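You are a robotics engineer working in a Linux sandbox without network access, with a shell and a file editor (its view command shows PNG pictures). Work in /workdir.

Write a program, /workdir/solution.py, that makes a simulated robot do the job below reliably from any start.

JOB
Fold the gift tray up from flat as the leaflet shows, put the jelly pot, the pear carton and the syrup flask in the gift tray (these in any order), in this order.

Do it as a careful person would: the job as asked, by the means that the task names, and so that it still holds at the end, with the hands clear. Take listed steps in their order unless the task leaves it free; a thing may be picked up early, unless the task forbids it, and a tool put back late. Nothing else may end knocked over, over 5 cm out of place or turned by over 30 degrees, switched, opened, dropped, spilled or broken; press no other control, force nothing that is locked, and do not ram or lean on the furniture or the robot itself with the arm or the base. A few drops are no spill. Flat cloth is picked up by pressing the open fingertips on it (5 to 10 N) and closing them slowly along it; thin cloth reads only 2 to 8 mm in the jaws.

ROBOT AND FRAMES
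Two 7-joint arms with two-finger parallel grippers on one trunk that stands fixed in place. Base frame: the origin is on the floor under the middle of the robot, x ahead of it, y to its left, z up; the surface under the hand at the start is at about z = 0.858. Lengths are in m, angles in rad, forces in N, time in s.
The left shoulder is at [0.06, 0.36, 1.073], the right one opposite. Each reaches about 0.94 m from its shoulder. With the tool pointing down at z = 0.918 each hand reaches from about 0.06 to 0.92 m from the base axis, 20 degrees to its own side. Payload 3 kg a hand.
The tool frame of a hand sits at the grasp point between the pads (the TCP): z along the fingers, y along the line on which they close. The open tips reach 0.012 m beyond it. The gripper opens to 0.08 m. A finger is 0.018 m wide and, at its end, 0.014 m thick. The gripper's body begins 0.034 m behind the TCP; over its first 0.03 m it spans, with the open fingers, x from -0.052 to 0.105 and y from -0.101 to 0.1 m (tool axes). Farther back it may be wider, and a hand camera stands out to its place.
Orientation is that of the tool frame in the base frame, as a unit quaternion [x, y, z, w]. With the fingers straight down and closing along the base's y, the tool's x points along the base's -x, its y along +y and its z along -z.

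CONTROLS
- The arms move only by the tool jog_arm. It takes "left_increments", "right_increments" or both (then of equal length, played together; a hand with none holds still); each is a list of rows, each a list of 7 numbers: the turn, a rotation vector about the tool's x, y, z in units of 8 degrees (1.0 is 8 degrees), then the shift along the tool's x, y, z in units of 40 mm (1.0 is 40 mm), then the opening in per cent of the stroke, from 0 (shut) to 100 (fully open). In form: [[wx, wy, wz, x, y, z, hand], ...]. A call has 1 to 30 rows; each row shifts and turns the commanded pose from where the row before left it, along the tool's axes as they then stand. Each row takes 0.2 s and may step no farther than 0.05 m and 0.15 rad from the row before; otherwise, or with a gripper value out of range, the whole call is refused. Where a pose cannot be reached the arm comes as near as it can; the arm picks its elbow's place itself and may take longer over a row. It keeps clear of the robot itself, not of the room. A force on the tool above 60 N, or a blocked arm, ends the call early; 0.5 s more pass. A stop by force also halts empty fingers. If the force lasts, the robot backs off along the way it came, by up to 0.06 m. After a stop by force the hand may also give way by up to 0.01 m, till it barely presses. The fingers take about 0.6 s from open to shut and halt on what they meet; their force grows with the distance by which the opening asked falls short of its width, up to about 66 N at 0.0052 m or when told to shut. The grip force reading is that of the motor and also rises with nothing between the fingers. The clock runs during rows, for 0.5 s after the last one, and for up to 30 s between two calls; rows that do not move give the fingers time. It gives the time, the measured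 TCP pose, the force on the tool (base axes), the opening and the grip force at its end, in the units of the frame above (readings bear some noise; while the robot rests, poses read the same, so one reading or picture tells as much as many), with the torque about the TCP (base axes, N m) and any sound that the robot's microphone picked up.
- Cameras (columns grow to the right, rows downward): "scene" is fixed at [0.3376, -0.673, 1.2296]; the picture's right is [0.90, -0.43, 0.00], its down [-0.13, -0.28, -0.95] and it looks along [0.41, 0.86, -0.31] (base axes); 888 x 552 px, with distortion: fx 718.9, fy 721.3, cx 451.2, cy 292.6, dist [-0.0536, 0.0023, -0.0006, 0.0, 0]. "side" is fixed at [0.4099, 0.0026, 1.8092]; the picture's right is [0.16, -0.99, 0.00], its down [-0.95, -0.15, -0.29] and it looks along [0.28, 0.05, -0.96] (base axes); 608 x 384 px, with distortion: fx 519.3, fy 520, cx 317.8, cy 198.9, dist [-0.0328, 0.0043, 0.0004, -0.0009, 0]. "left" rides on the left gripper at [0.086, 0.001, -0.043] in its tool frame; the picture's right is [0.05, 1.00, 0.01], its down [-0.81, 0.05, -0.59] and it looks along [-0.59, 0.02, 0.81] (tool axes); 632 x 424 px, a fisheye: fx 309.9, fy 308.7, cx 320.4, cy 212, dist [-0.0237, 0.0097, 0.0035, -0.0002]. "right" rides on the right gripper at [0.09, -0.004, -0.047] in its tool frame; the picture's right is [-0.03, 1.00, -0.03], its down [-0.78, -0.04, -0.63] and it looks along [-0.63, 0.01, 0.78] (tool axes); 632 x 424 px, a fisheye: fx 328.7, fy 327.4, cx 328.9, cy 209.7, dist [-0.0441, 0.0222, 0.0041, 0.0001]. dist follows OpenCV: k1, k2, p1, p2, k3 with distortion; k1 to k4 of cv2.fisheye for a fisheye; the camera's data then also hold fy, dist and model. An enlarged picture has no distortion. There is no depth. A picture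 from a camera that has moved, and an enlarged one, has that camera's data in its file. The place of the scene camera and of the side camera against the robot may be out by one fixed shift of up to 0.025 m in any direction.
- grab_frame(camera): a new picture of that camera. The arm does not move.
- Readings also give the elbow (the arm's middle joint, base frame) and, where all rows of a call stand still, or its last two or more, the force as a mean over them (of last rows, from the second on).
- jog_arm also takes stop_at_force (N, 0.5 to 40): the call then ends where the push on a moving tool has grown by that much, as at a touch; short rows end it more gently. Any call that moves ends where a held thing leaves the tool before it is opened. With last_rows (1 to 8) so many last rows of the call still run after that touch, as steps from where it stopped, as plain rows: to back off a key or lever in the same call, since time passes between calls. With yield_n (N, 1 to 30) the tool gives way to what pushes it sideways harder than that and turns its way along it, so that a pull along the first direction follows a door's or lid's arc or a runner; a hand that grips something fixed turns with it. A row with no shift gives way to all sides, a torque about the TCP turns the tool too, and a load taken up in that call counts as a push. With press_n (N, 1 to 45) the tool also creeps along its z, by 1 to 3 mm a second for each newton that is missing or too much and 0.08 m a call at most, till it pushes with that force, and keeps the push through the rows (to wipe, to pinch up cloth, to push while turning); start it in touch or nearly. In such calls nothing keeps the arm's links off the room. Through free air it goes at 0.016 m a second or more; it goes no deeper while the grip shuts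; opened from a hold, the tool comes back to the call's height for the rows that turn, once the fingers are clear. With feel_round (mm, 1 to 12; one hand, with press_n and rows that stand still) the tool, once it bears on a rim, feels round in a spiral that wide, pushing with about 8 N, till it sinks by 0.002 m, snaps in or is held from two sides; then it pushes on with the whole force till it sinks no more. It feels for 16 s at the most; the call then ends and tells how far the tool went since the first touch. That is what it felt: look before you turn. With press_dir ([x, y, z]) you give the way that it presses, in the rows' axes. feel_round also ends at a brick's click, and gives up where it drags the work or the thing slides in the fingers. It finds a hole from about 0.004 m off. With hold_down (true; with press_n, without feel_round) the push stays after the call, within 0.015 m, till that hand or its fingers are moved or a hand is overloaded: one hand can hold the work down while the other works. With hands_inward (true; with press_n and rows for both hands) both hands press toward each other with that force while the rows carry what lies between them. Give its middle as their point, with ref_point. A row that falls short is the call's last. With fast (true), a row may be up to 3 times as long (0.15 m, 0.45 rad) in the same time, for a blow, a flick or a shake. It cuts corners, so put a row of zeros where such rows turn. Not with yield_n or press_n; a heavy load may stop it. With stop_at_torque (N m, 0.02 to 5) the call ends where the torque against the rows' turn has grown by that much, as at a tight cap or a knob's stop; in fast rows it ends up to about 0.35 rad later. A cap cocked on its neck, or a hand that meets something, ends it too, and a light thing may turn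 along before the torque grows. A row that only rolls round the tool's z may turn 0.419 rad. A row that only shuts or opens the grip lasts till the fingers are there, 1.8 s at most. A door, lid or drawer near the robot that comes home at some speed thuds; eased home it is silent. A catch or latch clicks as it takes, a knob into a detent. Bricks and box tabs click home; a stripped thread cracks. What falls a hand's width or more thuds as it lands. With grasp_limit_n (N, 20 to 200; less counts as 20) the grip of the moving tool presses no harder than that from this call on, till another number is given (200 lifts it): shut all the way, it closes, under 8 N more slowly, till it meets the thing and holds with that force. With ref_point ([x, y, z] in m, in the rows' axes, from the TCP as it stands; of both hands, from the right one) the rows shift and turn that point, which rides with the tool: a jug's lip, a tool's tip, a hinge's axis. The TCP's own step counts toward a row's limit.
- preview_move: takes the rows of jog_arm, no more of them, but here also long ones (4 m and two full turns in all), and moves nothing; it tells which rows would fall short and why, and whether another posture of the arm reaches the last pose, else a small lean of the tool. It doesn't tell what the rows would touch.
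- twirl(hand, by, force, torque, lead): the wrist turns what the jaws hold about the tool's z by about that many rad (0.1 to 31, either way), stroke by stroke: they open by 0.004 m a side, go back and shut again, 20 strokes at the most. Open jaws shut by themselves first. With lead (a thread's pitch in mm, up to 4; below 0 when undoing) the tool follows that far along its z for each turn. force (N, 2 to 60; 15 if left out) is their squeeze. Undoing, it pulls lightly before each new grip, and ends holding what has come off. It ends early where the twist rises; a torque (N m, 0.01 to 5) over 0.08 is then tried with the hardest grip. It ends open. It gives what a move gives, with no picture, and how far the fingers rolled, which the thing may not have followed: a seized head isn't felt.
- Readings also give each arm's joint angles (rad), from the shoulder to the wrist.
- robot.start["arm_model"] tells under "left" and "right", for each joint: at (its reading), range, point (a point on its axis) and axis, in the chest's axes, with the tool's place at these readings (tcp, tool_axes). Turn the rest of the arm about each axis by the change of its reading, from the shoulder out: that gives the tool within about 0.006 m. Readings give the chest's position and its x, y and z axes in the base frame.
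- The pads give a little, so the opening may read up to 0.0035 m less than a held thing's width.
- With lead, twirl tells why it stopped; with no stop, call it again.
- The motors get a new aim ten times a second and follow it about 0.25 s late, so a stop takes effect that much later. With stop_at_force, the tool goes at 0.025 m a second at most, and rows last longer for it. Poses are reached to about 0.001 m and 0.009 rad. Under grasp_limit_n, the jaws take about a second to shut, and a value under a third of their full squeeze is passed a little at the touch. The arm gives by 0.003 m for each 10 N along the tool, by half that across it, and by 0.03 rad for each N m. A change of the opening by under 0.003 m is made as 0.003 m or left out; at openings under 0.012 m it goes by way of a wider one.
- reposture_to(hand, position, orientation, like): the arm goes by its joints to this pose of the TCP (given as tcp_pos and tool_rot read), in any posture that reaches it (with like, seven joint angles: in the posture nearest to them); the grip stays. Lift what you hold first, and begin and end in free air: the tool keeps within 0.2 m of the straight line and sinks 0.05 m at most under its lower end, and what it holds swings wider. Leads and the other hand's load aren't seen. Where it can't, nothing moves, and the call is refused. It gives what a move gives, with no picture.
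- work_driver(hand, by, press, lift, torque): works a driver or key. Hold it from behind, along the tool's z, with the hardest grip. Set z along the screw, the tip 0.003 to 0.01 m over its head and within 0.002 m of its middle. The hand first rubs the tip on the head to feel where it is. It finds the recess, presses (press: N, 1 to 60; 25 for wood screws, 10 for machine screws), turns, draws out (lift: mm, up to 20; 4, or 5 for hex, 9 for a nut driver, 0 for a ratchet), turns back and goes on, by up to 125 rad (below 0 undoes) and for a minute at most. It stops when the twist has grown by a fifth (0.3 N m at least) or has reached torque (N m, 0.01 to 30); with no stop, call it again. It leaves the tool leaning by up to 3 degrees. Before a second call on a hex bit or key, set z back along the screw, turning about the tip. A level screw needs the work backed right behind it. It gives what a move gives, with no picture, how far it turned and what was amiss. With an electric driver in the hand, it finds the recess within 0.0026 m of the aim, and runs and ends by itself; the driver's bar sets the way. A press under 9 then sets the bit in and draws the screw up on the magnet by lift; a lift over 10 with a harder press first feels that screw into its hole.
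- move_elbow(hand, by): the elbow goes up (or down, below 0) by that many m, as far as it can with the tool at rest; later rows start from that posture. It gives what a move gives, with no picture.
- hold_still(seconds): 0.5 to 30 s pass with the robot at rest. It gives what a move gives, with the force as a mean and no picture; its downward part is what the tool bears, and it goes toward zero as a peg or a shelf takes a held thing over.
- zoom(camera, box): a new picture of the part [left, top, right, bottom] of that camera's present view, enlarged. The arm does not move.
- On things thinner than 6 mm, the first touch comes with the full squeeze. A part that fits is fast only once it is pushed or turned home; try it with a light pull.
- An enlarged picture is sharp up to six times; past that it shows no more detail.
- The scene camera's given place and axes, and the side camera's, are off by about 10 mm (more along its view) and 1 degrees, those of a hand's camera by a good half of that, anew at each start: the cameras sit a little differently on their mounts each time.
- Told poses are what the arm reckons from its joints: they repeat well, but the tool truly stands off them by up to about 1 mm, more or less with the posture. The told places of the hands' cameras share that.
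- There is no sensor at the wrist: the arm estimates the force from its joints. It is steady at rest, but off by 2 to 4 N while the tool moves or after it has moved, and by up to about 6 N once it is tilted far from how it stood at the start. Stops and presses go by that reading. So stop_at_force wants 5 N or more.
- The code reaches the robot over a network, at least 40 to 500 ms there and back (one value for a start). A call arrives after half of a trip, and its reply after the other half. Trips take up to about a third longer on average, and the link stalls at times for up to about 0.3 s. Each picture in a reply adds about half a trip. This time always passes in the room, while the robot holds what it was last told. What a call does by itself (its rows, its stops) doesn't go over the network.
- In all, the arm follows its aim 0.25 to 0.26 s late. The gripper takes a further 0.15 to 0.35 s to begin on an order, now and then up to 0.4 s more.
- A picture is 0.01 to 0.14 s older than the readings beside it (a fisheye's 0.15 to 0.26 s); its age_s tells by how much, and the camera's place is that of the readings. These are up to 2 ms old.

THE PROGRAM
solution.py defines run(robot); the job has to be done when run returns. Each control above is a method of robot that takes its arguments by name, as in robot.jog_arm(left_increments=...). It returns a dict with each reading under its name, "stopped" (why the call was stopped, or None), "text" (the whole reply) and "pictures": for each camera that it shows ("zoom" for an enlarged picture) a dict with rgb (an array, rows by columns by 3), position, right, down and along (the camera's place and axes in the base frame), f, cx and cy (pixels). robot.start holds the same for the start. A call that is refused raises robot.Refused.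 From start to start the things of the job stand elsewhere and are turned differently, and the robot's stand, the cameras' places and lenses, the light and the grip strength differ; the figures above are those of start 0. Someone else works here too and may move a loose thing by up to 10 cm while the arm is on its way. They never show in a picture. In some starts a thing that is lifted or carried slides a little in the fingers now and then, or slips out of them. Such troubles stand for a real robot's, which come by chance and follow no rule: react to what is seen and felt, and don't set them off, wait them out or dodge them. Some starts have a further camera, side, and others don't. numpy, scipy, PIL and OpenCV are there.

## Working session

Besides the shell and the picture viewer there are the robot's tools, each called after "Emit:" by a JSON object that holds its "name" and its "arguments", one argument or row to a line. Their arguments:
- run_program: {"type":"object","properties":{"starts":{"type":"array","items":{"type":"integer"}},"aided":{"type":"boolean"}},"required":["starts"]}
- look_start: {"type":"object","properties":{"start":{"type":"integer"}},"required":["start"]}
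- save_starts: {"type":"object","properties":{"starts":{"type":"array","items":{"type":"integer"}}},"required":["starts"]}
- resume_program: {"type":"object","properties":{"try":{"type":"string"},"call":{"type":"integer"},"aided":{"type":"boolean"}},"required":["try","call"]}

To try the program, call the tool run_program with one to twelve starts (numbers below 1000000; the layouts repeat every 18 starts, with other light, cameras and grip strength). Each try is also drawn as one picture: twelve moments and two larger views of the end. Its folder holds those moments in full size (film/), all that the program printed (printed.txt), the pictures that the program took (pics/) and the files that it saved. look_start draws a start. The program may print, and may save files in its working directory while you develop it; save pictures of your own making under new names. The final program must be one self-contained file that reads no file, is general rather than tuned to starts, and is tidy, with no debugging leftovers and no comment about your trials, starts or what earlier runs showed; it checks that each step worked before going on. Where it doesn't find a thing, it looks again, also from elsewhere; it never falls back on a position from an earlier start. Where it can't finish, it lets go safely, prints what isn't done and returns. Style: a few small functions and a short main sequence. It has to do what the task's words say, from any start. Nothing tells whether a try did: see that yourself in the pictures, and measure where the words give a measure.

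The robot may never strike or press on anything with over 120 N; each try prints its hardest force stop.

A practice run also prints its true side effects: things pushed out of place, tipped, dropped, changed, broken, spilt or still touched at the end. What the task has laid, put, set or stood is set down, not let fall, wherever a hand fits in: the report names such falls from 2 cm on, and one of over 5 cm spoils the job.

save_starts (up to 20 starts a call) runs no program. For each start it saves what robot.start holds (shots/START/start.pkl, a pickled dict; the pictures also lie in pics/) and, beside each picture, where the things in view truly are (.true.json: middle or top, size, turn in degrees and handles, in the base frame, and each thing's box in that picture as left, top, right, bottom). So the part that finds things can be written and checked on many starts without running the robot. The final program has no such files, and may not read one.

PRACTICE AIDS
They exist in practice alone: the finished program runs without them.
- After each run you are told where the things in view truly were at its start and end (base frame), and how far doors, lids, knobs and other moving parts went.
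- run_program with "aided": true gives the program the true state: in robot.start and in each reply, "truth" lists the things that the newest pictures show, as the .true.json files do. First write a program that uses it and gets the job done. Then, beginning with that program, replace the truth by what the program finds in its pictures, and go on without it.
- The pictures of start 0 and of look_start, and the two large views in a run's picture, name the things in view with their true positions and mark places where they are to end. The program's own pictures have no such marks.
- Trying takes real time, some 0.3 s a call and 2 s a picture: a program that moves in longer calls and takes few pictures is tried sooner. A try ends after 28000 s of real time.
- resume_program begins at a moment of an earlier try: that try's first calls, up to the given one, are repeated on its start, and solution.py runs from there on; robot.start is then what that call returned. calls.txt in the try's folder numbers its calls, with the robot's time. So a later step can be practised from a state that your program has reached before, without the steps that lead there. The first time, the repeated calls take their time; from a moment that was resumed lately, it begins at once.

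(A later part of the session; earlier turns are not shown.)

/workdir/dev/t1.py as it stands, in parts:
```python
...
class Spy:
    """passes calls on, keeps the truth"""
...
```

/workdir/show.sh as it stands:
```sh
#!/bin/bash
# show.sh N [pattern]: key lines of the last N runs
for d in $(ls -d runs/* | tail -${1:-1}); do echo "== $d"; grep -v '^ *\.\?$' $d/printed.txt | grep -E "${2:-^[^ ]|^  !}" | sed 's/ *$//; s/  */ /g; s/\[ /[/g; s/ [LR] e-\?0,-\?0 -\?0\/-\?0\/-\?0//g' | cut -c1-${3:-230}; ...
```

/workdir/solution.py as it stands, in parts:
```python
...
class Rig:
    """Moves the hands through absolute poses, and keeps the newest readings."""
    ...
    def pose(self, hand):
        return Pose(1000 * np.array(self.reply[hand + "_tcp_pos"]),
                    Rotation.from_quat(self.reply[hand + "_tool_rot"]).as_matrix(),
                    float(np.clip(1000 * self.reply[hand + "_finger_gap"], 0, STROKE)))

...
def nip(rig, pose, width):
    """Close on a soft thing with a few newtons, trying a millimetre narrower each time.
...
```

```bash
cd /workdir && cat src/d_fold.py src/c_plan.py
```

```text
# ---------------------------------------------------------------- folding

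def across(tray, s, roll=0):
    """Fingers down and closing across the tray, camera toward the end s."""
    return turn(tray.u, roll) @ tool(-UP, s * tray.u)


def slanted(tray, roll=0):
    """The right hand leaning away from the left one, so that both fit over the tray's middle."""
    return turn(tray.u, roll) @ tool(tray.u - UP, tray.u)


def along(tray, roll=0, tilt=0):
    """Fingers down and closing along the tray, camera toward the robot."""
    return turn(tray.u, tilt) @ turn(tray.v, roll) @ tool(-UP, -tray.v)


def steady(tray, u):
    """One finger on the floor at u, the near wall between the jaws."""
    return fingertip(tray.at(u, -30, CARD), across(tray, np.sign(u), 12), tray.v, STROKE, FINGER)


def press(rig, hand, force):
    """Press down harder and harder, giving way sideways, up to that force or until something clicks."""
    clicks = rig.clicks
    for _ in range(14):
        felt, aim = rig.force(hand), rig.aim[hand]
        if np.linalg.norm(felt) > force or rig.clicks > clicks:
            return
        rig.go({hand: [aim._replace(p=aim.p + [*.15 * felt[:2], -np.clip((force - felt[2]) / 6, 1.5, 5)])]}, step=2)


def take_places(rig, tray, worker, start, hold, force):
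    """The worker goes to its start, and the other hand presses the card onto the table."""
    holder = other(worker)
    rig.hover({holder: hold, worker: start}, tray.z + 150)
    rig.go({holder: [lowered(hold, 4)], worker: [start]}, step=4)
    press(rig, holder, force)


def crease_wall(rig, tray, w, attempt):
    """A flat wall offers no hold: pin it down and tilt the rest of the blank up by its far edge."""
    edge = np.array([2 * HALF_V, 0]) + WALL * np.array(cos_sin(max(tray.angle("wall", -w), 0)))
    radius, slope = np.hypot(*edge), np.degrees(np.arctan2(edge[1], edge[0]))
    under, bite = min(.7 * edge[1], 6), 5 + 1.5 * attempt

    def pad(angle, depth, z):
        c, s = cos_sin(angle + slope)
        point = tray.at(5, w * (HALF_V - radius * c + depth), radius * s - under + z)
        return fingertip(point, across(tray, 1, -3 * w), -w * tray.v, STROKE)

    hold = fingertip(tray.at(-5, w * 99, CARD), slanted(tray, -5 * w), -w * tray.v, 50 if w > 0 else STROKE, FINGER)
    take_places(rig, tray, "left", pad(0, -8, 1.2), hold, 42)
    rig.go({"left": [pad(0, -1, .8), pad(0, 1, -1), pad(0, bite, -1), pad(0, bite, 0)]}, step=3)
    rig.go({"left": [pad(a, bite + .15 * min(a, 20), 1.2) for a in np.linspace(4.2, 42, 10)]}, step=8)
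    rig.go({"left": [pad(a, 5, 1.2) for a in (35, 30, 25, 20)] + [pad(20, -20, 0)]}, step=12)


def fold_wall(rig, tray, w, attempt):
    """Push a long wall up and far over, so that it springs back to about upright."""
    worker = HAND[-w]
    R = slanted(tray) if w > 0 else across(tray, 1)

    def back(out, z):
        gap = np.clip(2 * (15 - out), 0, STROKE if w > 0 else 30)
        return fingertip(tray.at(-w * 30, w * (HALF_V + out), z), R, -w * tray.v, gap, FINGER)

    def arc(angle):
        c, s = cos_sin(angle)
        if angle <= 90:
            return back(WALL * c + 1.5 * s - 4, max(2, WALL * s - 8))
        return back(42 * c - 2.5 * s, 1.5 + 40 * s - 1.5 * c)

    hold = fingertip(tray.at(w * 30, -w * 30, CARD), across(tray, 1, 12) if w > 0 else slanted(tray, -4),
                     w * tray.v, STROKE, FINGER)
    take_places(rig, tray, worker, back(60, 2), hold, 38)
    rig.go({worker: [arc(a) for a in (15, 22, *range(30, 171, 10))]}, step=6)
    for angle in (177, 183, 188, 192):
        if rig.force(worker)[2] < 24:
            rig.go({worker: [arc(angle)]}, step=4)
    rig.go({worker: [arc(a) for a in range(155, 64, -15)]}, step=12)


def fold_ears(rig, tray, s, attempt):
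    """Sweep the ears at one end inward, well past square."""
    worker = HAND[s]

    def tips(w, angle, z):
        c, n = cos_sin(angle)
        off = 1.5 + 9 * abs(n) + FINGER * abs(c)
        return Pose(tray.at(s * (EAR_U + 40 * c + off * n), w * (HALF_V + 2 - 40 * n + off * c), z + TIP), across(tray, s), 0)

    take_places(rig, tray, worker, tips(1, -65, 65), steady(tray, -80 * s), 28)
    for w in (1, -1):
        rig.go({worker: [tips(w, -65, 65), tips(w, -65, 30)]}, step=20)
        rig.go({worker: [tips(w, a, 30) for a in np.linspace(-50, 157, 14)]}, step=12)
        rig.go({worker: [tips(w, a, 30) for a in (120, 95, 70, 55)] + [tips(w, 55, 65)]}, step=20)


def raise_end(rig, tray, s, attempt):
    """Curl the flap's edge up with a pad, take it again from below and swing the end wall up.

    A flap that ducks under the finger is bent enough afterwards to be taken farther down.
    """
    worker = HAND[s]

    def pad(*points, bite=0):
        return [fingertip(tray.at(s * (u - bite), 0, z), along(tray, -s * np.interp(u, (100, 175), (12, 3))),
                          s * tray.u, np.interp(u, (100, 175), (34, 56))) for u, z in points]

    take_places(rig, tray, worker, *pad((223, 1.2)), steady(tray, -65 * s), 44)
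    rig.go({worker: pad((216, .8), (214, -1)) + pad((210.5, -1), (210.5, 0), bite=attempt)}, step=3)
    rig.go({worker: pad((209, 7), (206, 14), (203, 20.5), (199, 27), (192.5, 34), (186, 38), bite=attempt)}, step=10)
    heights = (15, 22, 26, 39, 50, 57, 60, 59) if attempt % 2 else (22, 33, 41, 52, 61, 67, 69, 68)
    swing = zip((196, 180, 170, 159, 146, 130, 113, 102), heights)
    rig.go({worker: pad((203, 31), (218, 18), (219, 6), (209, 7), *swing)}, step=6)
    rig.go({worker: [a._replace(gap=34) for a in pad((130, 70), (160, 72), (185, 74), (190, 110))]}, step=15)


def astride(tray, s, inner, outer, z, tilt=0):
    """The jaws astride an end wall, their pads that far from the tray's middle and their tips that high."""
    return Pose(tray.at(s * (inner + outer) / 2, 0, z + TIP), along(tray, 0, tilt), outer - inner)


def press_home(rig, tray, s, pinch, force):
    """Press on the wall's top with the palm, so that the tabs click into their slots.

    Meanwhile the jaws keep the tabs over the slots. They pinch lightly, since they also brake the wall.
    """
    worker, rest = HAND[s], astride(tray, s, 105, 118, 7, 4)
    rig.go({other(worker): [lowered(steady(tray, -75 * s), 7)]}, step=3)
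    rig.go({worker: [rest] * 3 + [rest._replace(gap=pinch)] * 4}, step=3)
    press(rig, worker, force)
    rig.go({worker: [lowered(rig.aim[worker], -3)]})


def lock_end(rig, tray, s, attempt):
    """Roll the inner wall over the ears, pinch it upright and press it home."""
    worker = HAND[s]

    def jaws(*stations):
        return [astride(tray, s, *station) for station in stations]

    curl = tray.angle("top", s) + tray.angle("inner", s) if attempt else 0
    if curl > 100:
        sweep = jaws((100, 180, 66), (85, 165, 66), (85, 165, 30), (65, 145, 32),
                     *[(inner, 119, 46) for inner in range(39, 82, 6)], (84, 116, 45), (88, 116, 39), (89, 117, 32))
    else:
        z = 72 if curl < 65 else 62
        sweep = jaws((224, 224, 38), (174, 174, z - 8), (149, 169, z), (127, 167, z + 2), (109, 159, z - 2), (94, 138, 62),
                     (78, 130, 56), (83, 130, 52), (87, 129, 46), (89, 128, 37))
    take_places(rig, tray, worker, sweep[0], steady(tray, -75 * s), 33)
    if rig.go({worker: sweep}, step=7, stop_at_force=22):
        raise Trouble("the end wall does not give way")
    # The outer pad keeps off the wall until the step in the finger has passed the wall's top.
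    rig.go({worker: jaws((90, 128, 28)) * 2}, step=4)
    if tray.local(rig.pose(worker).p)[2] > 39 + TIP:
        raise Trouble("the inner wall jams")
    rig.go({worker: jaws((90, 123, 27, 4), (91, 119, 25, 4), (95, 119, 20, 4), (98, 119, 13, 4))}, step=3)
    for pinch in (8.5, 9.3, 7.5, 8.5, 6):
        if not rig.clicks:
            with suppress(Trouble):
                press_home(rig, tray, s, pinch, 50)
    press_home(rig, tray, s, 13, 38)
    rig.go({worker: jaws(*[(105, 118, 7, 4)] * 3, *[(80, 140, 7, 4)] * 4)}, step=3)


def let_go(rig):
    """Stop pushing and open both hands where they are."""
    rig.settle(*HAND.values())
    rig.go({hand: [pose._replace(gap=STROKE)] * 4 for hand, pose in rig.sent.items()})


def inspect(rig, guesses, creases=(), slant=False):
    """Look at the tray from both ends; if it does not show, again from higher up."""
    tray = guesses[0]
    for height in (170, 240):
        views = rig.look({"left": (tray.at(140, 0, height), across(tray, 1)),
                          "right": (tray.at(-140, 0, height), slanted(tray) if slant else across(tray, -1))})
        seen = max((read_tray(views, guess, creases) for guess in guesses), key=lambda t: contrast(views, t, 2)[0])
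        if contrast(views, seen, 2)[0] > .3:
            return seen
    raise Trouble("the tray is not to be seen")


def try_step(rig, tray, step, side, attempt, expected):
    """Do a folding step once, then measure the long walls and the creases that it should have folded."""
    try:
        step(rig, tray, side, attempt)
    except Trouble as trouble:
        print(f"{step.__name__} broke off: {trouble}")
        let_go(rig)
    creases = [("wall", 1), ("wall", -1), *(crease for crease in expected if crease[0] in ("ear", "outer"))]
    return inspect(rig, [tray.folded(expected), tray], creases, slant=step in (crease_wall, fold_wall))


def work(rig, tray, step, side, expected, done):
    """Repeat a folding step until the pictures show that it is done."""
    for attempt in range(4):
        if not done(tray):
            tray = try_step(rig, tray, step, side, attempt, expected)
    if not done(tray):
        raise Trouble(f"{step.__name__} did not work")
    return tray


def close_end(rig, tray, s):
    """Raise an end wall and lock it, until its tabs are heard to click home."""
    raised = {("outer", s): 36, ("inner", s): 38}
    locked = dict.fromkeys([("outer", s), ("top", s), ("inner", s)], 90)
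    rig.clicks = 0
    for attempt in range(4):
        tray = work(rig, tray, raise_end, s, raised, lambda t: t.angle("outer", s) > 18)
        tray = try_step(rig, tray, lock_end, s, attempt, locked)
        if rig.clicks:
            return tray.folded({**locked, ("ear", s, 1): 90, ("ear", s, -1): 90})
    raise Trouble("an end wall does not lock")


def fold_tray(rig, tray):
    """The leaflet's order: long walls, ears, then each end wall up and its inner wall over and home."""
    for w in (1, -1):
        tray = work(rig, tray, crease_wall, w, {("wall", w): 15}, lambda t: t.angle("wall", w) > 8)
    for w in (-1, 1):
        upright = {("wall", w): 89, ("ear", 1, w): -38, ("ear", -1, w): -38}
        tray = work(rig, tray, fold_wall, w, upright, lambda t: t.angle("wall", w) > 83)
    rig.go({"right": [Pose(tray.at(-140, 0, 230), along(tray), STROKE)]})
    rig.spread_elbow("left")
    for s in HAND:
        ears = {("ear", s, w): 84 for w in (1, -1)}
        tray = work(rig, tray, fold_ears, s, ears, lambda t: min(t.angle(*ear) for ear in ears) > 60)
    for s in HAND:
        tray = close_end(rig, tray, s)
    return tray


# ---------------------------------------------------------------- making room

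CELL = 4
GRID = np.stack(np.meshgrid(np.arange(200., 1000, CELL), np.arange(-600., 800, CELL), [0.], indexing="ij"), -1)[:, :, 0]
SURVEY = [((400, 560, 0), (420, 20, 0)), ((420, 300, 0), (400, -280, 0)), ((600, 420, -80), (600, -120, 80))]
# As (u, v): what the hands need while they fold, and what the blank and the hands take up while it slides.
FOLD_ROOM = [(s * u * share, w * v * share) for s, w, share in product((1, -1), (1, -1), (1, .8, .6))
             for u, v in [(300, 0), (300, 35), (265, 70), (265, 110), (220, 135), (190, 190), (140, 210), (60, 240), (0, 240)]]
SLIDE_ROOM = [(s * u, w * v) for s, w in product((1, -1), (1, -1))
              for u, v in [(220, 0), (220, 30), (218, 62), (175, 100), (110, 115), (40, 115)]
              ] + [(225, 100), (-225, -100), (-160, -180)]

# Each cell's distance from the nearest thing, the middle of the board, and points on the other things' feet.
Table = namedtuple("Table", "room board clutter")


def find_blank(rig):
    """Look over the whole table, twice if need be. Returns the blank and the views."""
    for _ in range(2):
        views = [view for poses in SURVEY for view in rig.look(
            {hand: (np.array([x, y, TABLE + 290.]), down(yaw)) for hand, (x, y, yaw) in zip(HAND.values(), poses)})]
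        tray = fit_tray(views, search_tray(views, Tray(620, 150, 0, TABLE), 264, 90), mounts=rig.mounts)
        if contrast(views[-2:], tray, 2)[0] > .3:
            return tray, views
    raise Trouble("the flat tray is not to be seen")


def map_table(views, tray):
    """Find the blue board, and all else on the table that is neither wood nor blank."""
    cells = GRID + UP * tray.z
    tints = np.ma.masked_invalid([view.tint(cells) for view in views])
    tints[np.array([np.linalg.norm(cells - view.p, axis=-1) > 1.8 * (view.p[2] - tray.z) for view in views])] = np.ma.masked
    counts = (abs(tray.local(cells)[..., :2]) > [226, 126]).any(-1) & (cells[..., 0] > 380)
    blue = ndimage.binary_opening((tints[..., 1] - tints[..., 0]).max(0).filled(0) > .55, iterations=2)
    patches = ndimage.label(blue & counts & (np.linalg.norm(cells - tray.at(0, 0, 0), axis=-1) < 480))[0]
    board = (patches == np.bincount(patches[patches > 0], minlength=2)[1:].argmax() + 1)
    odd = np.ma.median(np.hypot(tints[..., 0], tints[..., 1]), 0).filled(0) > .2
    taken = ndimage.binary_opening(odd & counts, iterations=2) | board
    room = CELL * (ndimage.distance_transform_edt(~taken) - ndimage.distance_transform_edt(taken))
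    clutter = cells[taken & (CELL * ndimage.distance_transform_edt(~board) > 40)][::3]
    return Table(room, cells[board].mean(0) if board.any() else tray.at(0, 0, 0) - [0, 300, 0], clutter)


def clearances(room, tray, outline):
    points = tray.at(0, 0, 0) + np.array(outline) @ [tray.u, tray.v]
    return ndimage.map_coordinates(room, ((points - GRID[0, 0]) / CELL).T[:2], order=1, mode="nearest")


def choose_place(room, tray):
    """The place for folding that both arms reach and that has the most room."""
    def worth(place):
        reach = slack("right", place.at(-115, 130, 150), across(place, -1))
        return (min(clearances(room, place, FOLD_ROOM).min(), 45) + 3 * min(reach, 0)
                - .3 * abs(place.x - 500) - .05 * abs(place.y - min(tray.y, 200)) - .6 * abs(place.yaw))

    return max((Tray(*place, tray.z) for place in product((490, 500, 515), range(20, 311, 10), range(-10, 16, 5))), key=worth)


def choose_way(room, tray, goal, diagonal):
    """A way to the goal, bowed as far as it takes to keep the blank off its neighbours."""
    start, end = np.array([[t.x, t.y, t.yaw] for t in (tray, goal)])
    outline = np.array(SLIDE_ROOM) * [diagonal, 1]

    def way(bow):
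        return [Tray(*(start + t * (end - start) + 4 * t * (1 - t) * bow * [15, 15, 5]), tray.z) for t in np.linspace(0, 1, 13)]

    def cost(bow):
        return sum((np.maximum(25 - clearances(room, place, outline), 0) ** 2).sum() for place in way(bow)) + 10 * bow @ bow

    return way(min(map(np.array, product(range(-3, 4), repeat=3)), key=cost))


def notch(tray, s, diagonal, play=12, z=0):
    """A fingertip in a notch between ear and flap; two opposite ones cage the blank without squeezing it."""
    return fingertip(tray.at(s * (173 + play), diagonal * s * (73 + play), z), along(tray, -4 * s), s * tray.u, STROKE)


def slide_blank(rig, room, tray, goal, favoured):
    """Feel for the table in two notches, then lead the blank to the goal. Returns the table's height."""
    diagonal = max((favoured, -favoured), key=lambda d: min(6, *(slack(HAND[s], *notch(tray, s, d)[:2]) for s in HAND)))

    def cage(*stations):
        return {HAND[s]: [notch(place, s, diagonal, play, z) for place, play, z in stations] for s in HAND}

    def levels():
        return np.array([rig.pose(HAND[s]).p[2] - notch(tray, s, diagonal).p[2] for s in HAND])

    rig.hover({HAND[s]: notch(tray, s, diagonal) for s in HAND}, tray.z + 180, 25)
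    touched = [rig.go({hand: path}, step=4, stop_at_force=7) for hand, path in cage((tray, 12, -25)).items()]
    if not all(touched) or np.ptp(levels()) > 4:
        raise Trouble("the table was not felt in both notches")
    z = levels().mean() - 2
    rig.go(cage((tray, 12, z), (tray, 0, z)), step=5)
    rig.go(cage(*[(place, 0, z) for place in choose_way(room, tray, goal, diagonal)], (goal, 10, z)), step=15)
    return tray.z + levels().mean() - 1


def calibrate(rig, tray):
    """Seen with the hands turned three ways, the flat blank tells how the cameras truly sit."""
    views = [view for z, left, right in ((170, across(tray, 1), across(tray, -1)), (230, along(tray), along(tray)),
                                         (170, across(tray, 1), slanted(tray)))
             for view in rig.look({"left": (tray.at(140, 0, z), left), "right": (tray.at(-140, 0, z), right)})]
    tray = fit_tray(views, search_tray(views, tray, 48, 12), mounts=rig.mounts)
    return tray, min(contrast([view], tray, 2)[0] for view in views) > .35


def bring_blank(rig):
    """Slide the blank to where both hands can work on it. Returns it and the map of the table."""
    for favoured in (1, -1, 1, -1):
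        rig.mounts = {hand: np.zeros(6) for hand in HAND.values()}
        tray, views = find_blank(rig)
        table = map_table(views, tray)
        goal = choose_place(table.room, tray)
        try:
            goal.z = slide_blank(rig, table.room, tray, goal, favoured)
            tray, sure = calibrate(rig, goal)
            if sure and np.abs([tray.x - goal.x, tray.y - goal.y, 2 * (tray.yaw - goal.yaw)]).max() < 15:
                return tray, table
        except Trouble as trouble:
            print(f"Sliding the blank broke off: {trouble}")
    raise Trouble("the blank could not be brought within reach")
```

```bash
cd /workdir && cat src/b_see.py src/e_items.py; cat dev/t1.py dev/t5.py brief.sh
```

```text
# ---------------------------------------------------------------- seeing the tray

# A quarter of the flat blank's edges as (u, v) corners, listed by the creases that they swing on.
EDGES = {(): [[(104.7, 48), (104.7, 23)], [(108.8, 23), (108.8, 48)]],
         ("wall",): [[(0, 115), (110, 115)]],
         ("ear", "wall"): [[(111, 112.8), (148, 110.8), (173, 97), (173, 74)]],
         ("outer",): [[(113, 0), (113, 20)], [(113, 51), (113, 66)], [(118, 68.3), (162, 68.3)]],
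         ("top", "outer"): [[(160, 0), (160, 64)]],
         ("inner", "top", "outer"): [[(168, 64), (215, 61.2), (215, 50)], [(215, 21), (215, 0)]]}
CREASE_U = {"ear": EAR_U, "outer": HALF_U, "top": 161.2, "inner": 168}


class View:
    """A hand camera's picture. Its mount error is a shift and a turn in the camera's own axes."""

    def __init__(self, hand, picture, mount):
        self.hand, self.lens = hand, picture
        self.rgb = cv2.GaussianBlur(np.asarray(picture["rgb"], np.float32), (0, 0), .8) + 4
        self.red = self.rgb[..., 0] / (self.rgb[..., 0] + self.rgb[..., 1])
        logs = np.log(self.rgb)
        self.tints = logs[..., ::2] - logs[..., 1:2]
        self.tints -= np.median(self.tints[:len(logs) // 2], axis=(0, 1))
        self.remount(mount)

    def remount(self, mount):
        told = np.column_stack([self.lens[axis] for axis in ("right", "down", "along")])
        self.p = 1000 * np.array(self.lens["position"]) + told @ mount[:3]
        self.R = told @ Rotation.from_rotvec(mount[3:], degrees=True).as_matrix()

    def pixels(self, points):
        x, y, z = np.moveaxis((points - self.p) @ self.R, -1, 0)
        r = np.hypot(x, y) + 1e-9
        t = np.arctan2(r, z)
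        scale = t * np.polyval([*self.lens["dist"][::-1], 1], t * t) / r
        return np.stack([self.lens["cx"] + self.lens["f"] * scale * x, self.lens["cy"] + self.lens["fy"] * scale * y], -1)

    def tint(self, points):
        """How much redder and bluer than the wood, which fills most of the view, those points look."""
        return sample(self.tints, self.pixels(points))


def sample(image, pixels):
    """The image's values at those pixels; NaN outside it."""
    flat = pixels.reshape(-1, 2).astype(np.float32)
    grid = np.resize(flat, (len(flat) // 1024 + 1, 1024, 2))
    values = cv2.remap(image, grid, None, cv2.INTER_LINEAR, borderValue=[np.nan] * 4)
    return values.reshape(-1, *image.shape[2:])[:len(flat)].reshape(pixels.shape[:-1] + image.shape[2:])


def crease_of(panel, s, w):
    return {"wall": (panel, w), "ear": (panel, s, w)}.get(panel, (panel, s))


@cache
def flat_edges(spacing):
    """Along the flat blank's edges: a point, one just beyond the edge and one just over the card."""
    runs = []
    for panels, s, w in product(EDGES, (1, -1), (1, -1)):
        triples = []
        for a, b in (side for corners in EDGES[panels] for side in zip(np.array(corners), corners[1:])):
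            n = max(1, round(np.linalg.norm(b - a) / spacing))
            out = np.cross(UP, unit([*(b - a), 0]))
            triples += [np.r_[a + t * (b - a), 0] + [0 * UP, out, UP] for t in (np.arange(n) + .5) / n]
        runs.append(([crease_of(panel, s, w) for panel in panels], np.array(triples) * [s, w, 1]))
    return runs


def edges(tray, spacing=5):
    """Points on the card's edges as it is folded now, the ways out of the card, and its normals."""
    runs = []
    for creases, triples in flat_edges(spacing):
        for crease in creases:
            way = crease[1] * np.eye(3)[int(crease[0] == "wall")]
            pivot = way * CREASE_U.get(crease[0], HALF_V)
            triples = (triples - pivot) @ turn([way[1], -way[0], 0], tray.angle(*crease)).T + pivot
        runs.append(triples)
    points, beyond, over = np.moveaxis(np.concatenate(runs) @ [tray.u, tray.v, UP], 1, 0)
    return points + tray.at(0, 0, CARD / 2), beyond - points, over - points


def on_face(view, points, normals):
    return points + CARD / 2 * normals * np.sign(((view.p - points) * normals).sum(-1, keepdims=True))


def contrast(views, tray, reach, shifts=np.zeros((1, 3))):
    """How well the red ends at the card's edges, from 0 to 1, for each shift of the tray."""
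    points, outs, normals = edges(tray, 5 if reach < 5 else 20)
    drops = []
    for view in views:
        face = on_face(view, points, normals) + shifts[:, None]
        drops.append(sample(view.red, view.pixels(face - reach * outs)) - sample(view.red, view.pixels(face + reach * outs)))
    return np.nan_to_num(np.clip(np.array(drops) / .08, -1, 1)).mean((0, 2))


def search_tray(views, tray, span, swing):
    """Try all places within span of the guess, turned by up to swing."""
    for step in (12, 4):
        ticks = step * np.arange(-(span // step), span // step + 1)
        shifts = np.array(list(product(ticks, ticks, [0])))
        yaws = tray.yaw + np.arange(-swing, swing + 1, step / 2)
        scores = np.array([contrast(views, replace(tray, yaw=yaw), 1.3 * step, shifts) for yaw in yaws])
        i, j = np.unravel_index(scores.argmax(), scores.shape)
        tray, span, swing = replace(tray, x=tray.x + shifts[j, 0], y=tray.y + shifts[j, 1], yaw=yaws[i]), 20, 8
    return tray


def search_fold(views, tray, crease):
    """Try all angles of one crease; for an end wall, together with those of its inner wall."""
    if crease[0] == "outer":
        shapes = [(a, .1 * b, .9 * b) for a in range(0, 75, 3) for b in range(0, 130, 7)] + [(90, 90, 90)]
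        choices = [dict(zip([crease, ("top", crease[1]), ("inner", crease[1])], shape)) for shape in shapes]
    else:
        choices = [{crease: a} for a in range(-80 if crease[0] == "ear" else 0, 100, 2)]
    return max(map(tray.folded, choices), key=lambda choice: contrast(views, choice, 2)[0])


def match_edges(view, tray, reach):
    """For the edge points that show: their numbers, the pixels where the red ends, and the way across."""
    points, outs, normals = edges(tray)
    face = on_face(view, points, normals)
    pixels = view.pixels(face)
    way = (view.pixels(face + np.cross(outs, normals)) - pixels) @ [[0, 1], [-1, 0]]
    way /= np.linalg.norm(way, axis=1, keepdims=True) + 1e-9
    spread = (way * (view.pixels(face + outs) - pixels)).sum(1, keepdims=True)
    way *= np.sign(spread)
    offsets = np.arange(-reach, reach + .1, .25)
    line = pixels[:, None] + offsets[:, None] * way[:, None]
    drop = np.nan_to_num(sample(view.red, line - 1.5 * way[:, None]) - sample(view.red, line + 1.5 * way[:, None]))
    best = drop.argmax(1)
    seen = np.flatnonzero((drop.max(1) > .04) & (abs(offsets[best]) < reach) & (abs(spread[:, 0]) > .15))
    return seen, line[seen, best[seen]], way[seen]


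def fit_tray(views, tray, creases=(), mounts=None):
    """Fit the tray's place and those creases to the edges seen; with mounts, correct these as well."""
    hands = list(mounts or ())
    guess = np.array([tray.x, tray.y, tray.yaw, *(tray.angle(*crease) for crease in creases), *np.zeros(6 * len(hands))])
    leeway = np.array([20] * (3 + len(creases)) + [4, 4, 4, .5, .5, .5] * len(hands))

    def model(x):
        for hand, mount in zip(hands, x[3 + len(creases):].reshape(-1, 6)):
            mounts[hand] = mount
        for view in views if hands else ():
            view.remount(mounts[view.hand])
        return Tray(*x[:3], tray.z, {**tray.folds, **dict(zip(creases, x[3:]))})

    def misses(x):
        points, _, normals = edges(model(x))
        return np.concatenate([((view.pixels(on_face(view, points[seen], normals[seen])) - pixels) * way).sum(1)
                               for view, (seen, pixels, way) in zip(views, matches)] + [(x - guess) / leeway])

    x = guess
    for reach in (16, 10, 6, 4, 3) if hands else (8, 4, 3):
        matches = [match_edges(view, model(x), reach) for view in views]
        x = optimize.least_squares(misses, x, loss="cauchy", f_scale=reach / 5, x_scale=leeway, max_nfev=12).x
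    return model(x)


def read_tray(views, tray, creases=()):
    """Find the tray near where it was, and measure those creases."""
    for span, swing in (120, 36), (12, 6):
        tray = fit_tray(views, search_tray(views, tray, span, swing))
        for crease in creases:
            tray = search_fold(views, tray, crease)
    return fit_tray(views, tray, [*creases, *[("inner", crease[1]) for crease in creases if crease[0] == "outer"]])


# ---------------------------------------------------------------- seeing the gifts

# Least and greatest length, width and height; the outline of a round one as (radius, height) shares;
# the tints that tell it from other things, by the share of its height at which they lie.
Kind = namedtuple("Kind", "name least most profile marks")
KINDS = [Kind("jelly pot", (41, 41, 55), (55, 55, 73), [(.96, 0), (.96, .8), (.97, 1)], {1: (0, -.5)}),
         Kind("pear carton", (49, 34, 75), (64, 46, 96), None, {1: (-.05, -.05)}),
         Kind("syrup flask", (36, 36, 115), (48, 48, 146),
              [(.98, 0), (.98, .58), (.85, .66), (.44, .8), (.44, .88), (.53, .885), (.53, 1)],
              {.6: (.55, .34), .9: (.15, -.55)})]
Gift = namedtuple("Gift", "kind x y foot yaw length width height")


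def gift_edges(kind, shapes, eye):
    """Points on the edges of many guessed shapes, the edges' directions, and which face the eye."""
    x, y, foot, yaw, length, width, height = shapes.T[:, :, None, None]
    base = np.concatenate([x, y, foot], -1)
    gaze = eye - base

    def flat(angle):
        return np.concatenate([np.cos(angle), np.sin(angle), 0 * angle], -1)

    if kind.profile is None:
        a, b = flat(np.radians(yaw)) * length / 2, flat(np.radians(yaw + 90)) * width / 2
        sides, parts, t = [a, b, -a, -b], [], np.linspace(.15, .85, 3)[:, None]
        shows = [((gaze - side) * side).sum(-1) > 0 for side in sides]
        for i, side in enumerate(sides):
            rim = base + side + (2 * t - 1) * sides[i - 1]
            parts += [(rim + height * UP, sides[i - 1], True), (rim, sides[i - 1], shows[i]),
                      (base + side + sides[i - 1] + t * height * UP, UP, shows[i] ^ shows[i - 1])]
    else:
        (radii, levels), facing = np.transpose(kind.profile), np.arctan2(gaze[..., 1:2], gaze[..., :1])
        ring, arc = np.radians(np.arange(0, 360, 24))[:, None], facing + np.linspace(-.8, .8, 3)[:, None]
        parts = [(base + height * UP + flat(ring) * radii[-1] * length / 2, flat(ring + np.pi / 2), True),
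                 (base + flat(arc) * radii[0] * length / 2, flat(arc + np.pi / 2), True)]
        t = np.linspace(.1, .95, kind.most[2] // 14)[:, None]
        r = np.interp(t, levels, radii) * length / 2
        slope = (np.interp(t + .01, levels, radii) * length / 2 - r) / (.01 * height)
        graze = (r + slope * (gaze[..., 2:] - t * height)) / np.hypot(gaze[..., :1], gaze[..., 1:2])
        for sign in (1, -1):
            way = flat(facing + sign * np.arccos(np.clip(graze, -1, 1)))
            parts.append((base + t * height * UP + r * way, UP + slope * way, abs(graze[..., 0]) < 1))
    points = [part[0] for part in parts]
    return (np.concatenate(points, 1), np.concatenate([np.broadcast_to(part[1], part[0].shape) for part in parts], 1),
            np.concatenate([np.broadcast_to(part[2], part[0].shape[:2]) for part in parts], 1))


def gift_scores(views, kind, shapes, reach):
    """How well each guessed shape fits: its edges should stand out from their surroundings, its tints match."""
    found, wanted, hues = 0, 20, []
    for view in views:
        points, ways, shows = gift_edges(kind, shapes, view.p)
        aside = np.cross(ways, points - view.p)
        pixels = view.pixels(points)
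        aside = view.pixels(points + aside * reach / np.linalg.norm(aside, axis=-1, keepdims=True)) - pixels
        steps = np.linalg.norm(np.diff([np.log(sample(view.rgb, pixels + k * aside) + 12) for k in (-3, -1, 1, 3)], axis=0), axis=-1)
        edge = np.tensordot([-.3, 1, -.3], steps / (steps + .12), 1)
        shows = shows & np.isfinite(edge)
        found, wanted = found + np.where(shows, edge, 0).sum(1), wanted + shows.sum(1)
        for share, mark in kind.marks.items():
            tint = view.tint(shapes[:, :3] + share * shapes[:, 6:] * UP)
            strength = np.maximum(np.linalg.norm(tint, axis=1, keepdims=True) / .65, 1)
            hues.append(np.linalg.norm(tint / strength - mark, axis=1))
    return found / wanted - .3 * np.ma.masked_invalid(np.clip(hues, .2, .8)).mean(0).filled(.8) + .06


def find_gift(views, kind, places, feet, size=None):
    """Breed the best fitting shape from guesses at the given places. Returns it and its score."""
    rng = np.random.default_rng(0)
    low, high = np.r_[-np.inf, -np.inf, feet[0], -np.inf, size or kind.least], np.r_[np.inf, np.inf, feet[1], np.inf, size or kind.most]
    shapes = np.column_stack([places, rng.uniform([feet[0], 0, *low[4:]], [feet[1], 180, *high[4:]], (len(places), 5))])
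    for reach in np.geomspace(5, 1, 20):
        scores = np.concatenate([gift_scores(views, kind, part, reach) for part in np.array_split(shapes, len(shapes) // 500 + 1)])
        shapes = shapes[np.argsort(-scores)]
        best_of_cell = np.unique(shapes[:, :2] // (.4 * reach ** 2), axis=0, return_index=True)[1]
        best = shapes[np.sort(best_of_cell)[:int(12 * reach ** 2)]]
        shapes = np.resize(best, (2000, 7))
        shapes[len(best):] += rng.normal(size=(2000 - len(best), 7)) * reach * [.5, .5, .6, .7 * reach, .6, .6, 1.2]
        shapes = np.clip(shapes, low, high)
    return Gift(kind, *best[0]), scores.max()

import pickle
np.set_printoptions(precision=1,suppress=True,linewidth=200)
class Spy:
    """passes calls on, keeps the truth"""
    def __init__(s,robot): s.r=robot; s.T={}; s.start=robot.start; s.Refused=robot.Refused; s.note(robot.start); s.n=0; s.log=[]
    def note(s,r):
        for t in r.get('truth') or []: s.T[t['name']]=t
    def __getattr__(s,n):
        def f(**k):
            r=getattr(s.r,n)(**k); s.note(r); s.n+=1
            x=' | '.join(l for l in r['text'].split('\n') if not l.startswith(('left_','right_','chest','time','stops so far')) and 'joints allow' not in l)
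            if n=='jog_arm' and x: print('   .' if 'as was asked' in x or 'left the tool' in x else '  !',s.n,x[:230],*([max(r['left_ft_force'][2],0),r['right_ft_force'][2]] if 'click' in x else []))
            return r
        return f
    def tray(s,z=None):
        T=s.T; t=T['gift tray']; P=lambda n:1000*np.array(T['gift tray '+n]['pivot'])
        a=np.radians(t['yaw']); u=np.array([np.cos(a),np.sin(a),0]); c=[1000*np.array(t['centre'])]
        try:
            u=u+2*unit(P('right outer wall')-P('left outer wall')); c+=[P(n) for n in ('back wall','front wall','left outer wall','right outer wall')]
        except KeyError: pass
        f=1 if u[1]>0 else -1; u=u*f; c=np.mean(c,0); folds={}
        for n,t2 in T.items():
            if 'now' in t2 and n.startswith('gift tray'):
                e=f if 'right' in n else -f; w=f if 'front' in n else -f
                k=('ear',e,w) if 'ear' in n else ('outer',e) if 'outer' in n else ('top',e) if 'top' in n else ('inner',e) if 'inner' in n else ('wall',w)
                folds[k]=t2['now']
        return Tray(c[0],c[1],np.degrees(np.arctan2(-u[0],u[1])),c[2]-1.5 if z is None else z,folds)
def brief(t):
    a=lambda *k:'%.0f'%t.angle(*k)
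    return f"({t.x:.1f} {t.y:.1f} {t.yaw:.1f} z{t.z:.1f}) w {a('wall',1)},{a('wall',-1)}"+''.join(f" {'LR'[s<0]} e{a('ear',s,1)},{a('ear',s,-1)} {a('outer',s)}/{a('top',s)}/{a('inner',s)}" for s in (1,-1))
def chatty(rig,spy,split=0):
    go=rig.go
    def one(paths,*a,**k):
        r=go(paths,*a,**k); t=spy.tray()
        print('    ',spy.n,*[f"{h[0]}{t.local(rig.pose(h).p)} F{rig.force(h)@np.c_[t.u,t.v,UP]} g{rig.pose(h).gap:.0f}" for h in HAND.values()],brief(t)); return r
    def go2(paths,*a,**k):
        if split and len(paths)==1:
            (h,p),=paths.items()
            for i in range(0,len(p),split): r=one({h:p[i:i+split]},*a,**k)
            return r
        return one(paths,*a,**k)
    rig.go=go2
def endlog(rig,spy,s,split=1):
    go=rig.go; h=HAND[s]
    def one(paths,*a,**k):
        r=go(paths,*a,**k); t=spy.tray(); q=rig.pose(h); p=t.local(q.p); F=rig.force(h)@np.c_[s*t.u,t.v,UP]; A=lambda *k:'%.1f'%t.angle(*k)
        print(f"E{spy.n} {s*p[0]-q.gap/2:.0f}..{s*p[0]+q.gap/2:.0f} z{p[2]-12:.1f} F{F[0]:.0f},{F[1]:.0f},{F[2]:.0f} g{q.gap:.1f}/{rig.reply[h+'_grasp_force']:.0f} e{A('ear',s,1)},{A('ear',s,-1)} {A('outer',s)}/{A('top',s)}/{A('inner',s)} H{rig.force(other(h))@np.c_[s*t.u,UP]} tilt{np.degrees(q.R[:,2]@np.c_[s*t.u,t.v])} yaw{np.degrees(q.R[:,1]@t.v):.1f}"); return r
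    def go2(paths,*a,**k):
        if split and list(paths)==[h]:
            p=paths[h]; i=0
            while i<len(p):
                j=i+1
                while j<len(p) and np.allclose(p[j].p,p[i].p) and p[j].gap==p[i].gap: j+=1
                r=one({h:p[i:j]},*a,**k); i=j
                if r: break
            return r
        return one(paths,*a,**k)
    rig.go=go2
    return go

import time
STAGE='fold'
def logged(spy):
    g=globals(); LOG=[]
    def keep(tag,views,*extra):
        LOG.append((tag,spy.n,[(v.hand,{k:(cv2.imencode('.png',np.asarray(x))[1] if k=='rgb' else x) for k,x in v.lens.items()}) for v in views],dict(spy.T),{h:m.copy() for h,m in spy.rig.mounts.items()},extra))
        pickle.dump(LOG,open('log.pkl','wb'))
    def true():
        try: return brief(spy.tray())
        except Exception as e: return '?'
    def wrap(name,after):
        f=g[name]
        def w(*a,**k):
            t=time.process_time(); r=f(*a,**k); after(r,time.process_time()-t,*a,**k); return r
        w.__name__=name; g[name]=w
    tt=lambda t:(t.x,t.y,t.yaw,t.z,t.folds)
    last={}
    def a1(r,dt,views,tray,creases=()):
        if last.get('n')!=spy.n: keep('read',views,tt(tray),list(creases))
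        last.update(n=spy.n,views=views)
        if len(views)==1: print(spy.n,' recheck %.1f %.1f c%.2f'%(r.x-tray.x,r.y-tray.y,contrast(views,r,2)[0]))
    wrap('read_tray',a1)
    def told(r,name):
        q=spy.tray(); print(spy.n,name,'err',np.array([r.x-q.x,r.y-q.y,r.yaw-q.yaw]),'c%.2f'%contrast(last['views'],r,2)[0],true()); print('        read',brief(r))
    wrap('try_step',lambda r,dt,rig,tray,step,*a:told(r,step.__name__))
    wrap('survey',lambda r,dt,*a:told(r[0],'survey'))
    def a2(r,dt,rig):
        keep('find',r[1]); print(spy.n,'find',brief(r[0])); print('   true',true())
    wrap('find_blank',a2)
    wrap('choose_place',lambda r,dt,*a:print(spy.n,'place',brief(r)))
    wrap('slide_blank',lambda r,dt,*a:print(spy.n,'slid z %.1f'%r,true()))
    wrap('calibrate',lambda r,dt,*a:print(spy.n,'calib',brief(r[0]),r[1],'true',true(),*spy.rig.mounts.values()))
    def a3(r,dt,views,kind,places,feet,size=None):
        if len(views)==1 or kind is KINDS[0]: keep('gift',views,kind.name,places.mean(0),feet,size)
        g,sc=r; q=spy.T[kind.name]; d=np.array([g.x,g.y,g.foot,g.foot+g.height,g.length])-1000*np.array([*q['centre'][:2],*q['foot_top_z'],q['size'][0]])
        print(spy.n,' gift',kind.name,len(views),'%.2f'%sc,d.round().astype(int),'' if kind.profile else 'y%.0f'%((g.yaw-q['yaw']+90)%180-90))
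    wrap('find_gift',a3)
    wrap('take',lambda r,dt,rig,gift,grip:print(spy.n,'took',gift.kind.name,np.array(grip),'gap %.1f/%.1f'%(rig.pose('right').gap,span(gift,grip)),rig.reply['right_grasp_force']))
    wrap('set_down',lambda r,dt,rig,g,grip:print(spy.n,'set',rig.pose('right').p-around(g,grip).p,rig.force('right')))
    wrap('press_home',lambda r,dt,rig,t,s,p,f:p==13 or print(spy.n,'press',p,rig.clicks,'z%.1f'%(t.local(rig.pose(HAND[s]).p)[2]-TIP),'g%.1f'%rig.pose(HAND[s]).gap,rig.reply[HAND[s]+'_grasp_force']))
    wrap('take_places',lambda r,dt,rig,t,w,st,hold,f:print(' hold',spy.n,f,rig.aim[other(w)].p-hold.p,rig.force(other(w))))
    return keep,wrap
real_run=run
def run(robot):
    spy=Spy(robot); keep,wrap=logged(spy); R=Rig
    def mk(r): spy.rig=R(r); return spy.rig
    globals()['Rig']=mk; st={}
    wrap('bring_blank',lambda r,*a:st.update(table=r[1]))
    def folded(r,*a):
        print('FOLDED',spy.n); pickle.dump((vars(r),tuple(st['table']),spy.rig.mounts),open('state.pkl','wb'))
    wrap('fold_tray',folded)
    try: real_run(spy)
    finally: print(' '*3000+'.')
#!/bin/bash
./show.sh $1 '^[^ ]|^  !' ${2:-150} | python3 -c "
import sys,re
out=[];sc={}
def flush():
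    global sc
    if sc: print('   ',' | '.join(k+' '+','.join(v) for k,v in sc.items()))
    sc={}
for l in sys.stdin:
    l=l.rstrip(); w=l.split()
    if len(w)>2 and w[1]=='gift':
        e=[int(x) for x in re.search(r'\[(.*)\]',l)[1].split()]; d=max(abs(e[0]),abs(e[1]))
        sc.setdefault(w[3],[]).append(('('+w[5][1:]+')') if d>25 else w[5][1:]+('' if d<=3 and abs(e[3])<=5 else str(e))); continue
    flush()
    if len(w)>1 and w[1] in('find','slid','calib','survey'): continue
    if len(w)>2 and w[2]=='err':
        e=max(abs(float(x)) for x in re.search(r'\[(.*?)\]',l)[1].split()); print(w[0],w[1][:6]+('' if e<1.8 else '!%.1f'%e),end='; '); continue
    l=l.replace('heard: click, click','CLICK').replace('(the readings are from after the stop)','').replace('out of reach, approached as far as the arm can','OOR').replace('; the commanded pose is now the measured one','')
    print(l,end='; ' if len(w)>1 and (w[1] in ('took','recheck','place') or 'CLICK' in l) else '\n')
flush()
"
```

```bash
cd /workdir && cat dev/t6.py; cat show.sh; ls -d */ | head -20; ls tries 2>/dev/null | tail -12; d=$(ls -d */099_start2* 2>/dev/null); echo $d; sed -n 262,285p $d/calls.txt | cut -c1-260
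```

```text
def run(robot):
    spy=Spy(robot); rig=Rig(spy); spy.grab_frame(camera='left'); spy.grab_frame(camera='right'); t=Tray(503.3,310.1,-11.6,861.7)
    try:
        g0=endlog(rig,spy,-1,0); go=rig.go
        def g2(paths,*a,**k):
            p=paths.get('right',[])
            if len(p)==12:
                for q in (p[:6],p[6:8],p[8:10],p[10:]): go({'right':q},*a,**k)
            else: return (go if len(p)==4 else g0)(paths,*a,**k)
        rig.go=g2; raise_end(rig,t,-1,1); rig.go=g0; rig.rise(t.z+150); lock_end(rig,t,-1,0); print(brief(spy.tray()))
    except Trouble as e: print('TROUBLE',e)
    finally: print(' '*3000+'.')
#!/bin/bash
# show.sh N [pattern]: key lines of the last N runs
for d in $(ls -d runs/* | tail -${1:-1}); do echo "== $d"; grep -v '^ *\.\?$' $d/printed.txt | grep -E "${2:-^[^ ]|^  !}" | sed 's/ *$//; s/  */ /g; s/\[ /[/g; s/ [LR] e-\?0,-\?0 -\?0\/-\?0\/-\?0//g' | cut -c1-${3:-230}; done
dev/
pics/
runs/
shots/
src/
start0/
v/
runs/099_start2
262 486.4 s jog_arm
263 489.7 s jog_arm
264 489.9 s grab_frame
265 491.7 s jog_arm
266 494.4 s jog_arm
267 496.3 s jog_arm
268 497.9 s jog_arm
269 499.7 s jog_arm
270 500.8 s jog_arm
271 502.7 s jog_arm
272 504.3 s jog_arm
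273 506.2 s jog_arm
274 507.8 s jog_arm
275 509.7 s jog_arm
276 510.8 s jog_arm
277 512.7 s jog_arm
278 514.3 s jog_arm
279 516.2 s jog_arm
280 517.8 s jog_arm
281 523.0 s jog_arm
282 523.2 s grab_frame
283 524.5 s jog_arm
284 528.6 s jog_arm
285 530.1 s jog_arm
```

```bash
cd /workdir && grep -n "took\|gift" runs/099_start2/printed.txt | sed 's/  */ /g' | cut -c1-200 | head -30; cat > dev/t6.py <<'E'
def run(robot):
    spy=Spy(robot); rig=Rig(spy); pose=rig.pose('right')
    print('start gap',pose.gap)
    go=rig.go
    def g2(paths,*a,**k):
        r=go(paths,*a,**k); print('N',spy.n,'ask %.2f'%paths['right'][-1].gap,'gap %.2f'%rig.pose('right').gap,rig.reply['right_grasp_force']); return r
    rig.go=g2
    try: nip(rig,pose,36.9)
    except Trouble as e: print('TROUBLE',e)
    finally: print(' '*3000+'.')
E
cat src/*.py dev/t1.py dev/t6.py > solution.py
```

```text
43:261 gift jelly pot 3 0.32 [-1 0 1 -6 3] 
44:261 gift pear carton 3 0.33 [0 0 1 0 1] y-1
45:261 gift syrup flask 3 0.32 [ 0 1 -2 1 0] 
48:264 gift pear carton 1 0.30 [0 0 1 0 1] y1
49:280 took pear carton [-7.1 0. 24. 26. ] gap 36.6/36.9 32.7
53:295 gift jelly pot 3 0.32 [-1 -1 1 -6 3] 
54:295 gift jelly pot 3 0.16 [-38 427 -12 -19 3] 
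55:295 gift pear carton 3 0.23 [ 89 -558 0 -1 1] y-15
56:295 gift pear carton 3 0.35 [0 0 1 0 1] y1
57:295 gift syrup flask 3 0.32 [ 0 1 -3 0 0] 
58:295 gift syrup flask 3 0.11 [-168 379 -6 -3 0] 
61:298 gift jelly pot 1 0.27 [ 3 2 1 -6 3] 
62:301 took jelly pot [30 0 24 26] gap 44.1/46.6 20.3
66:316 gift jelly pot 3 0.14 [ 102 -433 10 4 3] 
67:316 gift jelly pot 3 0.35 [ 1 -2 3 -3 3] 
68:316 gift pear carton 3 0.21 [ 91 -559 0 -1 1] y-53
69:316 gift pear carton 3 0.35 [ 0 -1 1 1 1] y1
70:316 gift syrup flask 3 0.32 [ 2 1 -4 -1 0] 
71:316 gift syrup flask 3 0.12 [-167 382 -6 -3 0] 
74:319 gift syrup flask 1 0.26 [ 1 0 -4 -1 0] 
75:322 took syrup flask [15 0 24 26] gap 23.1/22.9 20.3
79:337 gift jelly pot 3 0.15 [ 92 -427 7 1 3] 
80:337 gift jelly pot 3 0.30 [ 0 -1 3 -3 3] 
81:337 gift pear carton 3 0.21 [ 90 -559 1 0 1] y-69
82:337 gift pear carton 3 0.34 [0 0 1 0 1] y1
83:337 gift syrup flask 3 0.10 [ 81 -462 10 13 0] 
84:337 gift syrup flask 3 0.31 [-1 0 -1 2 0] 
87:The tray is folded, and the three gifts stand in it.
```

Emit:
{"name": "resume_program", "arguments": {
  "try": "099_start2",
  "call": 266,
  "aided": true
}}

```text
start 2: the program ran to its end; ended at 511 s after 10 calls; force stops 0; side effects: gt pears is still touched; picture: runs/103_start2/film.png
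truly, at the start (base frame, m): gift tray middle [0.557, 0.203, 0.857], turned 92.0 degrees; jelly pot middle [0.495, -0.166, 0.898], turned 3.0 degrees; gift tray inside top [0.553, 0.203, 0.858], turned 92.0 degrees; pear carton middle [0.581, -0.178, 0.91], turned -6.0 degrees; syrup flask middle [0.669, -0.157, 0.932], turned 120.0 degrees; hazelnut cup middle [0.581, -0.334, 0.893], turned -138.0 degrees; gift tray right board middle [0.575, -0.169, 0.861], turned -91.0 degrees; muesli bowl middle [0.787, -0.409, 0.883], turned 51.0 degrees; oat cup middle [0.555, -0.445, 0.893], turned -84.0 degrees; gift tray right back ear middle [0.464, 0.339, 0.857], turned to 0.0 degrees (shut 90.0, open 0.0); gift tray back wall middle [0.467, 0.2, 0.857], turned to 0.0 degrees (shut 90.0, open 0.0); gift tray leaflet middle [0.876, -0.017, 0.988], turned -98.0 degrees; gift tray right outer wall middle [0.553, 0.34, 0.857], turned to 0.0 degrees (shut 90.0, open 0.0); gift tray left inner wall middle [0.563, 0.011, 0.857], turned to 0.0 degrees (shut 90.0, open 0.0); gift tray right wall top middle [0.552, 0.368, 0.857], turned to 0.0 degrees (shut 90.0, open 0.0); gift tray right inner wall middle [0.551, 0.395, 0.857], turned to 0.0 degrees (shut 90.0, open 0.0)
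truly, at the end (base frame, m): gift tray middle [0.503, 0.18, 0.857], turned 90.0 degrees; jelly pot middle [0.495, -0.166, 0.898], turned 3.0 degrees; gift tray inside top [0.499, 0.18, 0.858], turned 90.0 degrees; pear carton middle [0.581, -0.178, 0.91], turned -6.0 degrees; syrup flask middle [0.669, -0.157, 0.932], turned 120.0 degrees; gift tray right board middle [0.575, -0.169, 0.861], turned -91.0 degrees; hazelnut cup middle [0.581, -0.334, 0.893], turned -138.0 degrees; juice glass middle [0.571, 0.515, 0.898], turned 88.0 degrees; juice glass middle [0.575, 0.615, 0.898], turned 88.0 degrees; gift tray left front ear middle [0.541, 0.07, 0.88], turned to 89.6 degrees (shut 90.0, open 0.0); gift tray left wall top middle [0.504, 0.07, 0.905], turned to 87.8 degrees (shut 90.0, open 0.0); gift tray left outer wall middle [0.504, 0.066, 0.881], turned to 89.4 degrees (shut 90.0, open 0.0); oat cup middle [0.555, -0.445, 0.893], turned -84.0 degrees; gift tray left inner wall middle [0.504, 0.073, 0.881], turned to 91.3 degrees (shut 90.0, open 0.0); gift tray left back ear middle [0.466, 0.069, 0.88], turned to 89.6 degrees (shut 90.0, open 0.0); orange half middle [0.687, 0.516, 0.887], turned 88.0 degrees
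truly, parts that move: gift tray right back ear turns from 90 (shut) to 0 (open) degrees: 0 at the start, -78.9 to 158 on the way, 89.6 at the end; gift tray back wall turns from 90 (shut) to 0 (open) degrees: 0 at the start, -0.1 to 161.7 on the way, 89.4 at the end; gift tray right outer wall turns from 90 (shut) to 0 (open) degrees: 0 at the start, -0.1 to 90.6 on the way, 89.4 at the end; gift tray left inner wall turns from 90 (shut) to 0 (open) degrees: 0 at the start, 0 to 133.8 on the way, 91.3 at the end; gift tray right wall top turns from 90 (shut) to 0 (open) degrees: 0 at the start, 0 to 90 on the way, 88.3 at the end; gift tray right inner wall turns from 90 (shut) to 0 (open) degrees: 0 at the start, 0 to 130.6 on the way, 90.8 at the end; gift tray left back ear turns from 90 (shut) to 0 (open) degrees: 0 at the start, -78.9 to 155.7 on the way, 89.6 at the end; gift tray left wall top turns from 90 (shut) to 0 (open) degrees: 0 at the start, 0 to 89.3 on the way, 87.8 at the end
                                                                                                                                                                                                                                                                                                                                                                                                                                                                                                                                                                                                                                                                                                                                                                                                                                                                                                                                                                                                                                                                                                                                                                                                                                                                                                                                                                                                                                            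                                                                                                                                                                                                                                                                                                                                                                                                                                                                                                                                                                                                                                                                                                                                                                                                                                                                                                                                                                                                                                                                                                                                                      .
```

```bash
cd /workdir && ./show.sh 1 '.'
```

```text
== runs/103_start2
start gap 65.10000000000001
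N 1 ask 42.90 gap 42.90 0.2
N 2 ask 41.00 gap 39.90 0.2
N 3 ask 41.90 gap 42.00 0.1
N 4 ask 40.10 gap 39.00 0.0
N 5 ask 40.90 gap 41.10 0.1
N 6 ask 39.20 gap 38.10 0.0
N 7 ask 39.90 gap 39.90 0.0
N 8 ask 38.00 gap 37.50 1.8
N 9 ask 38.90 gap 38.40 0.0
N 10 ask 36.50 gap 37.20 3.8
```

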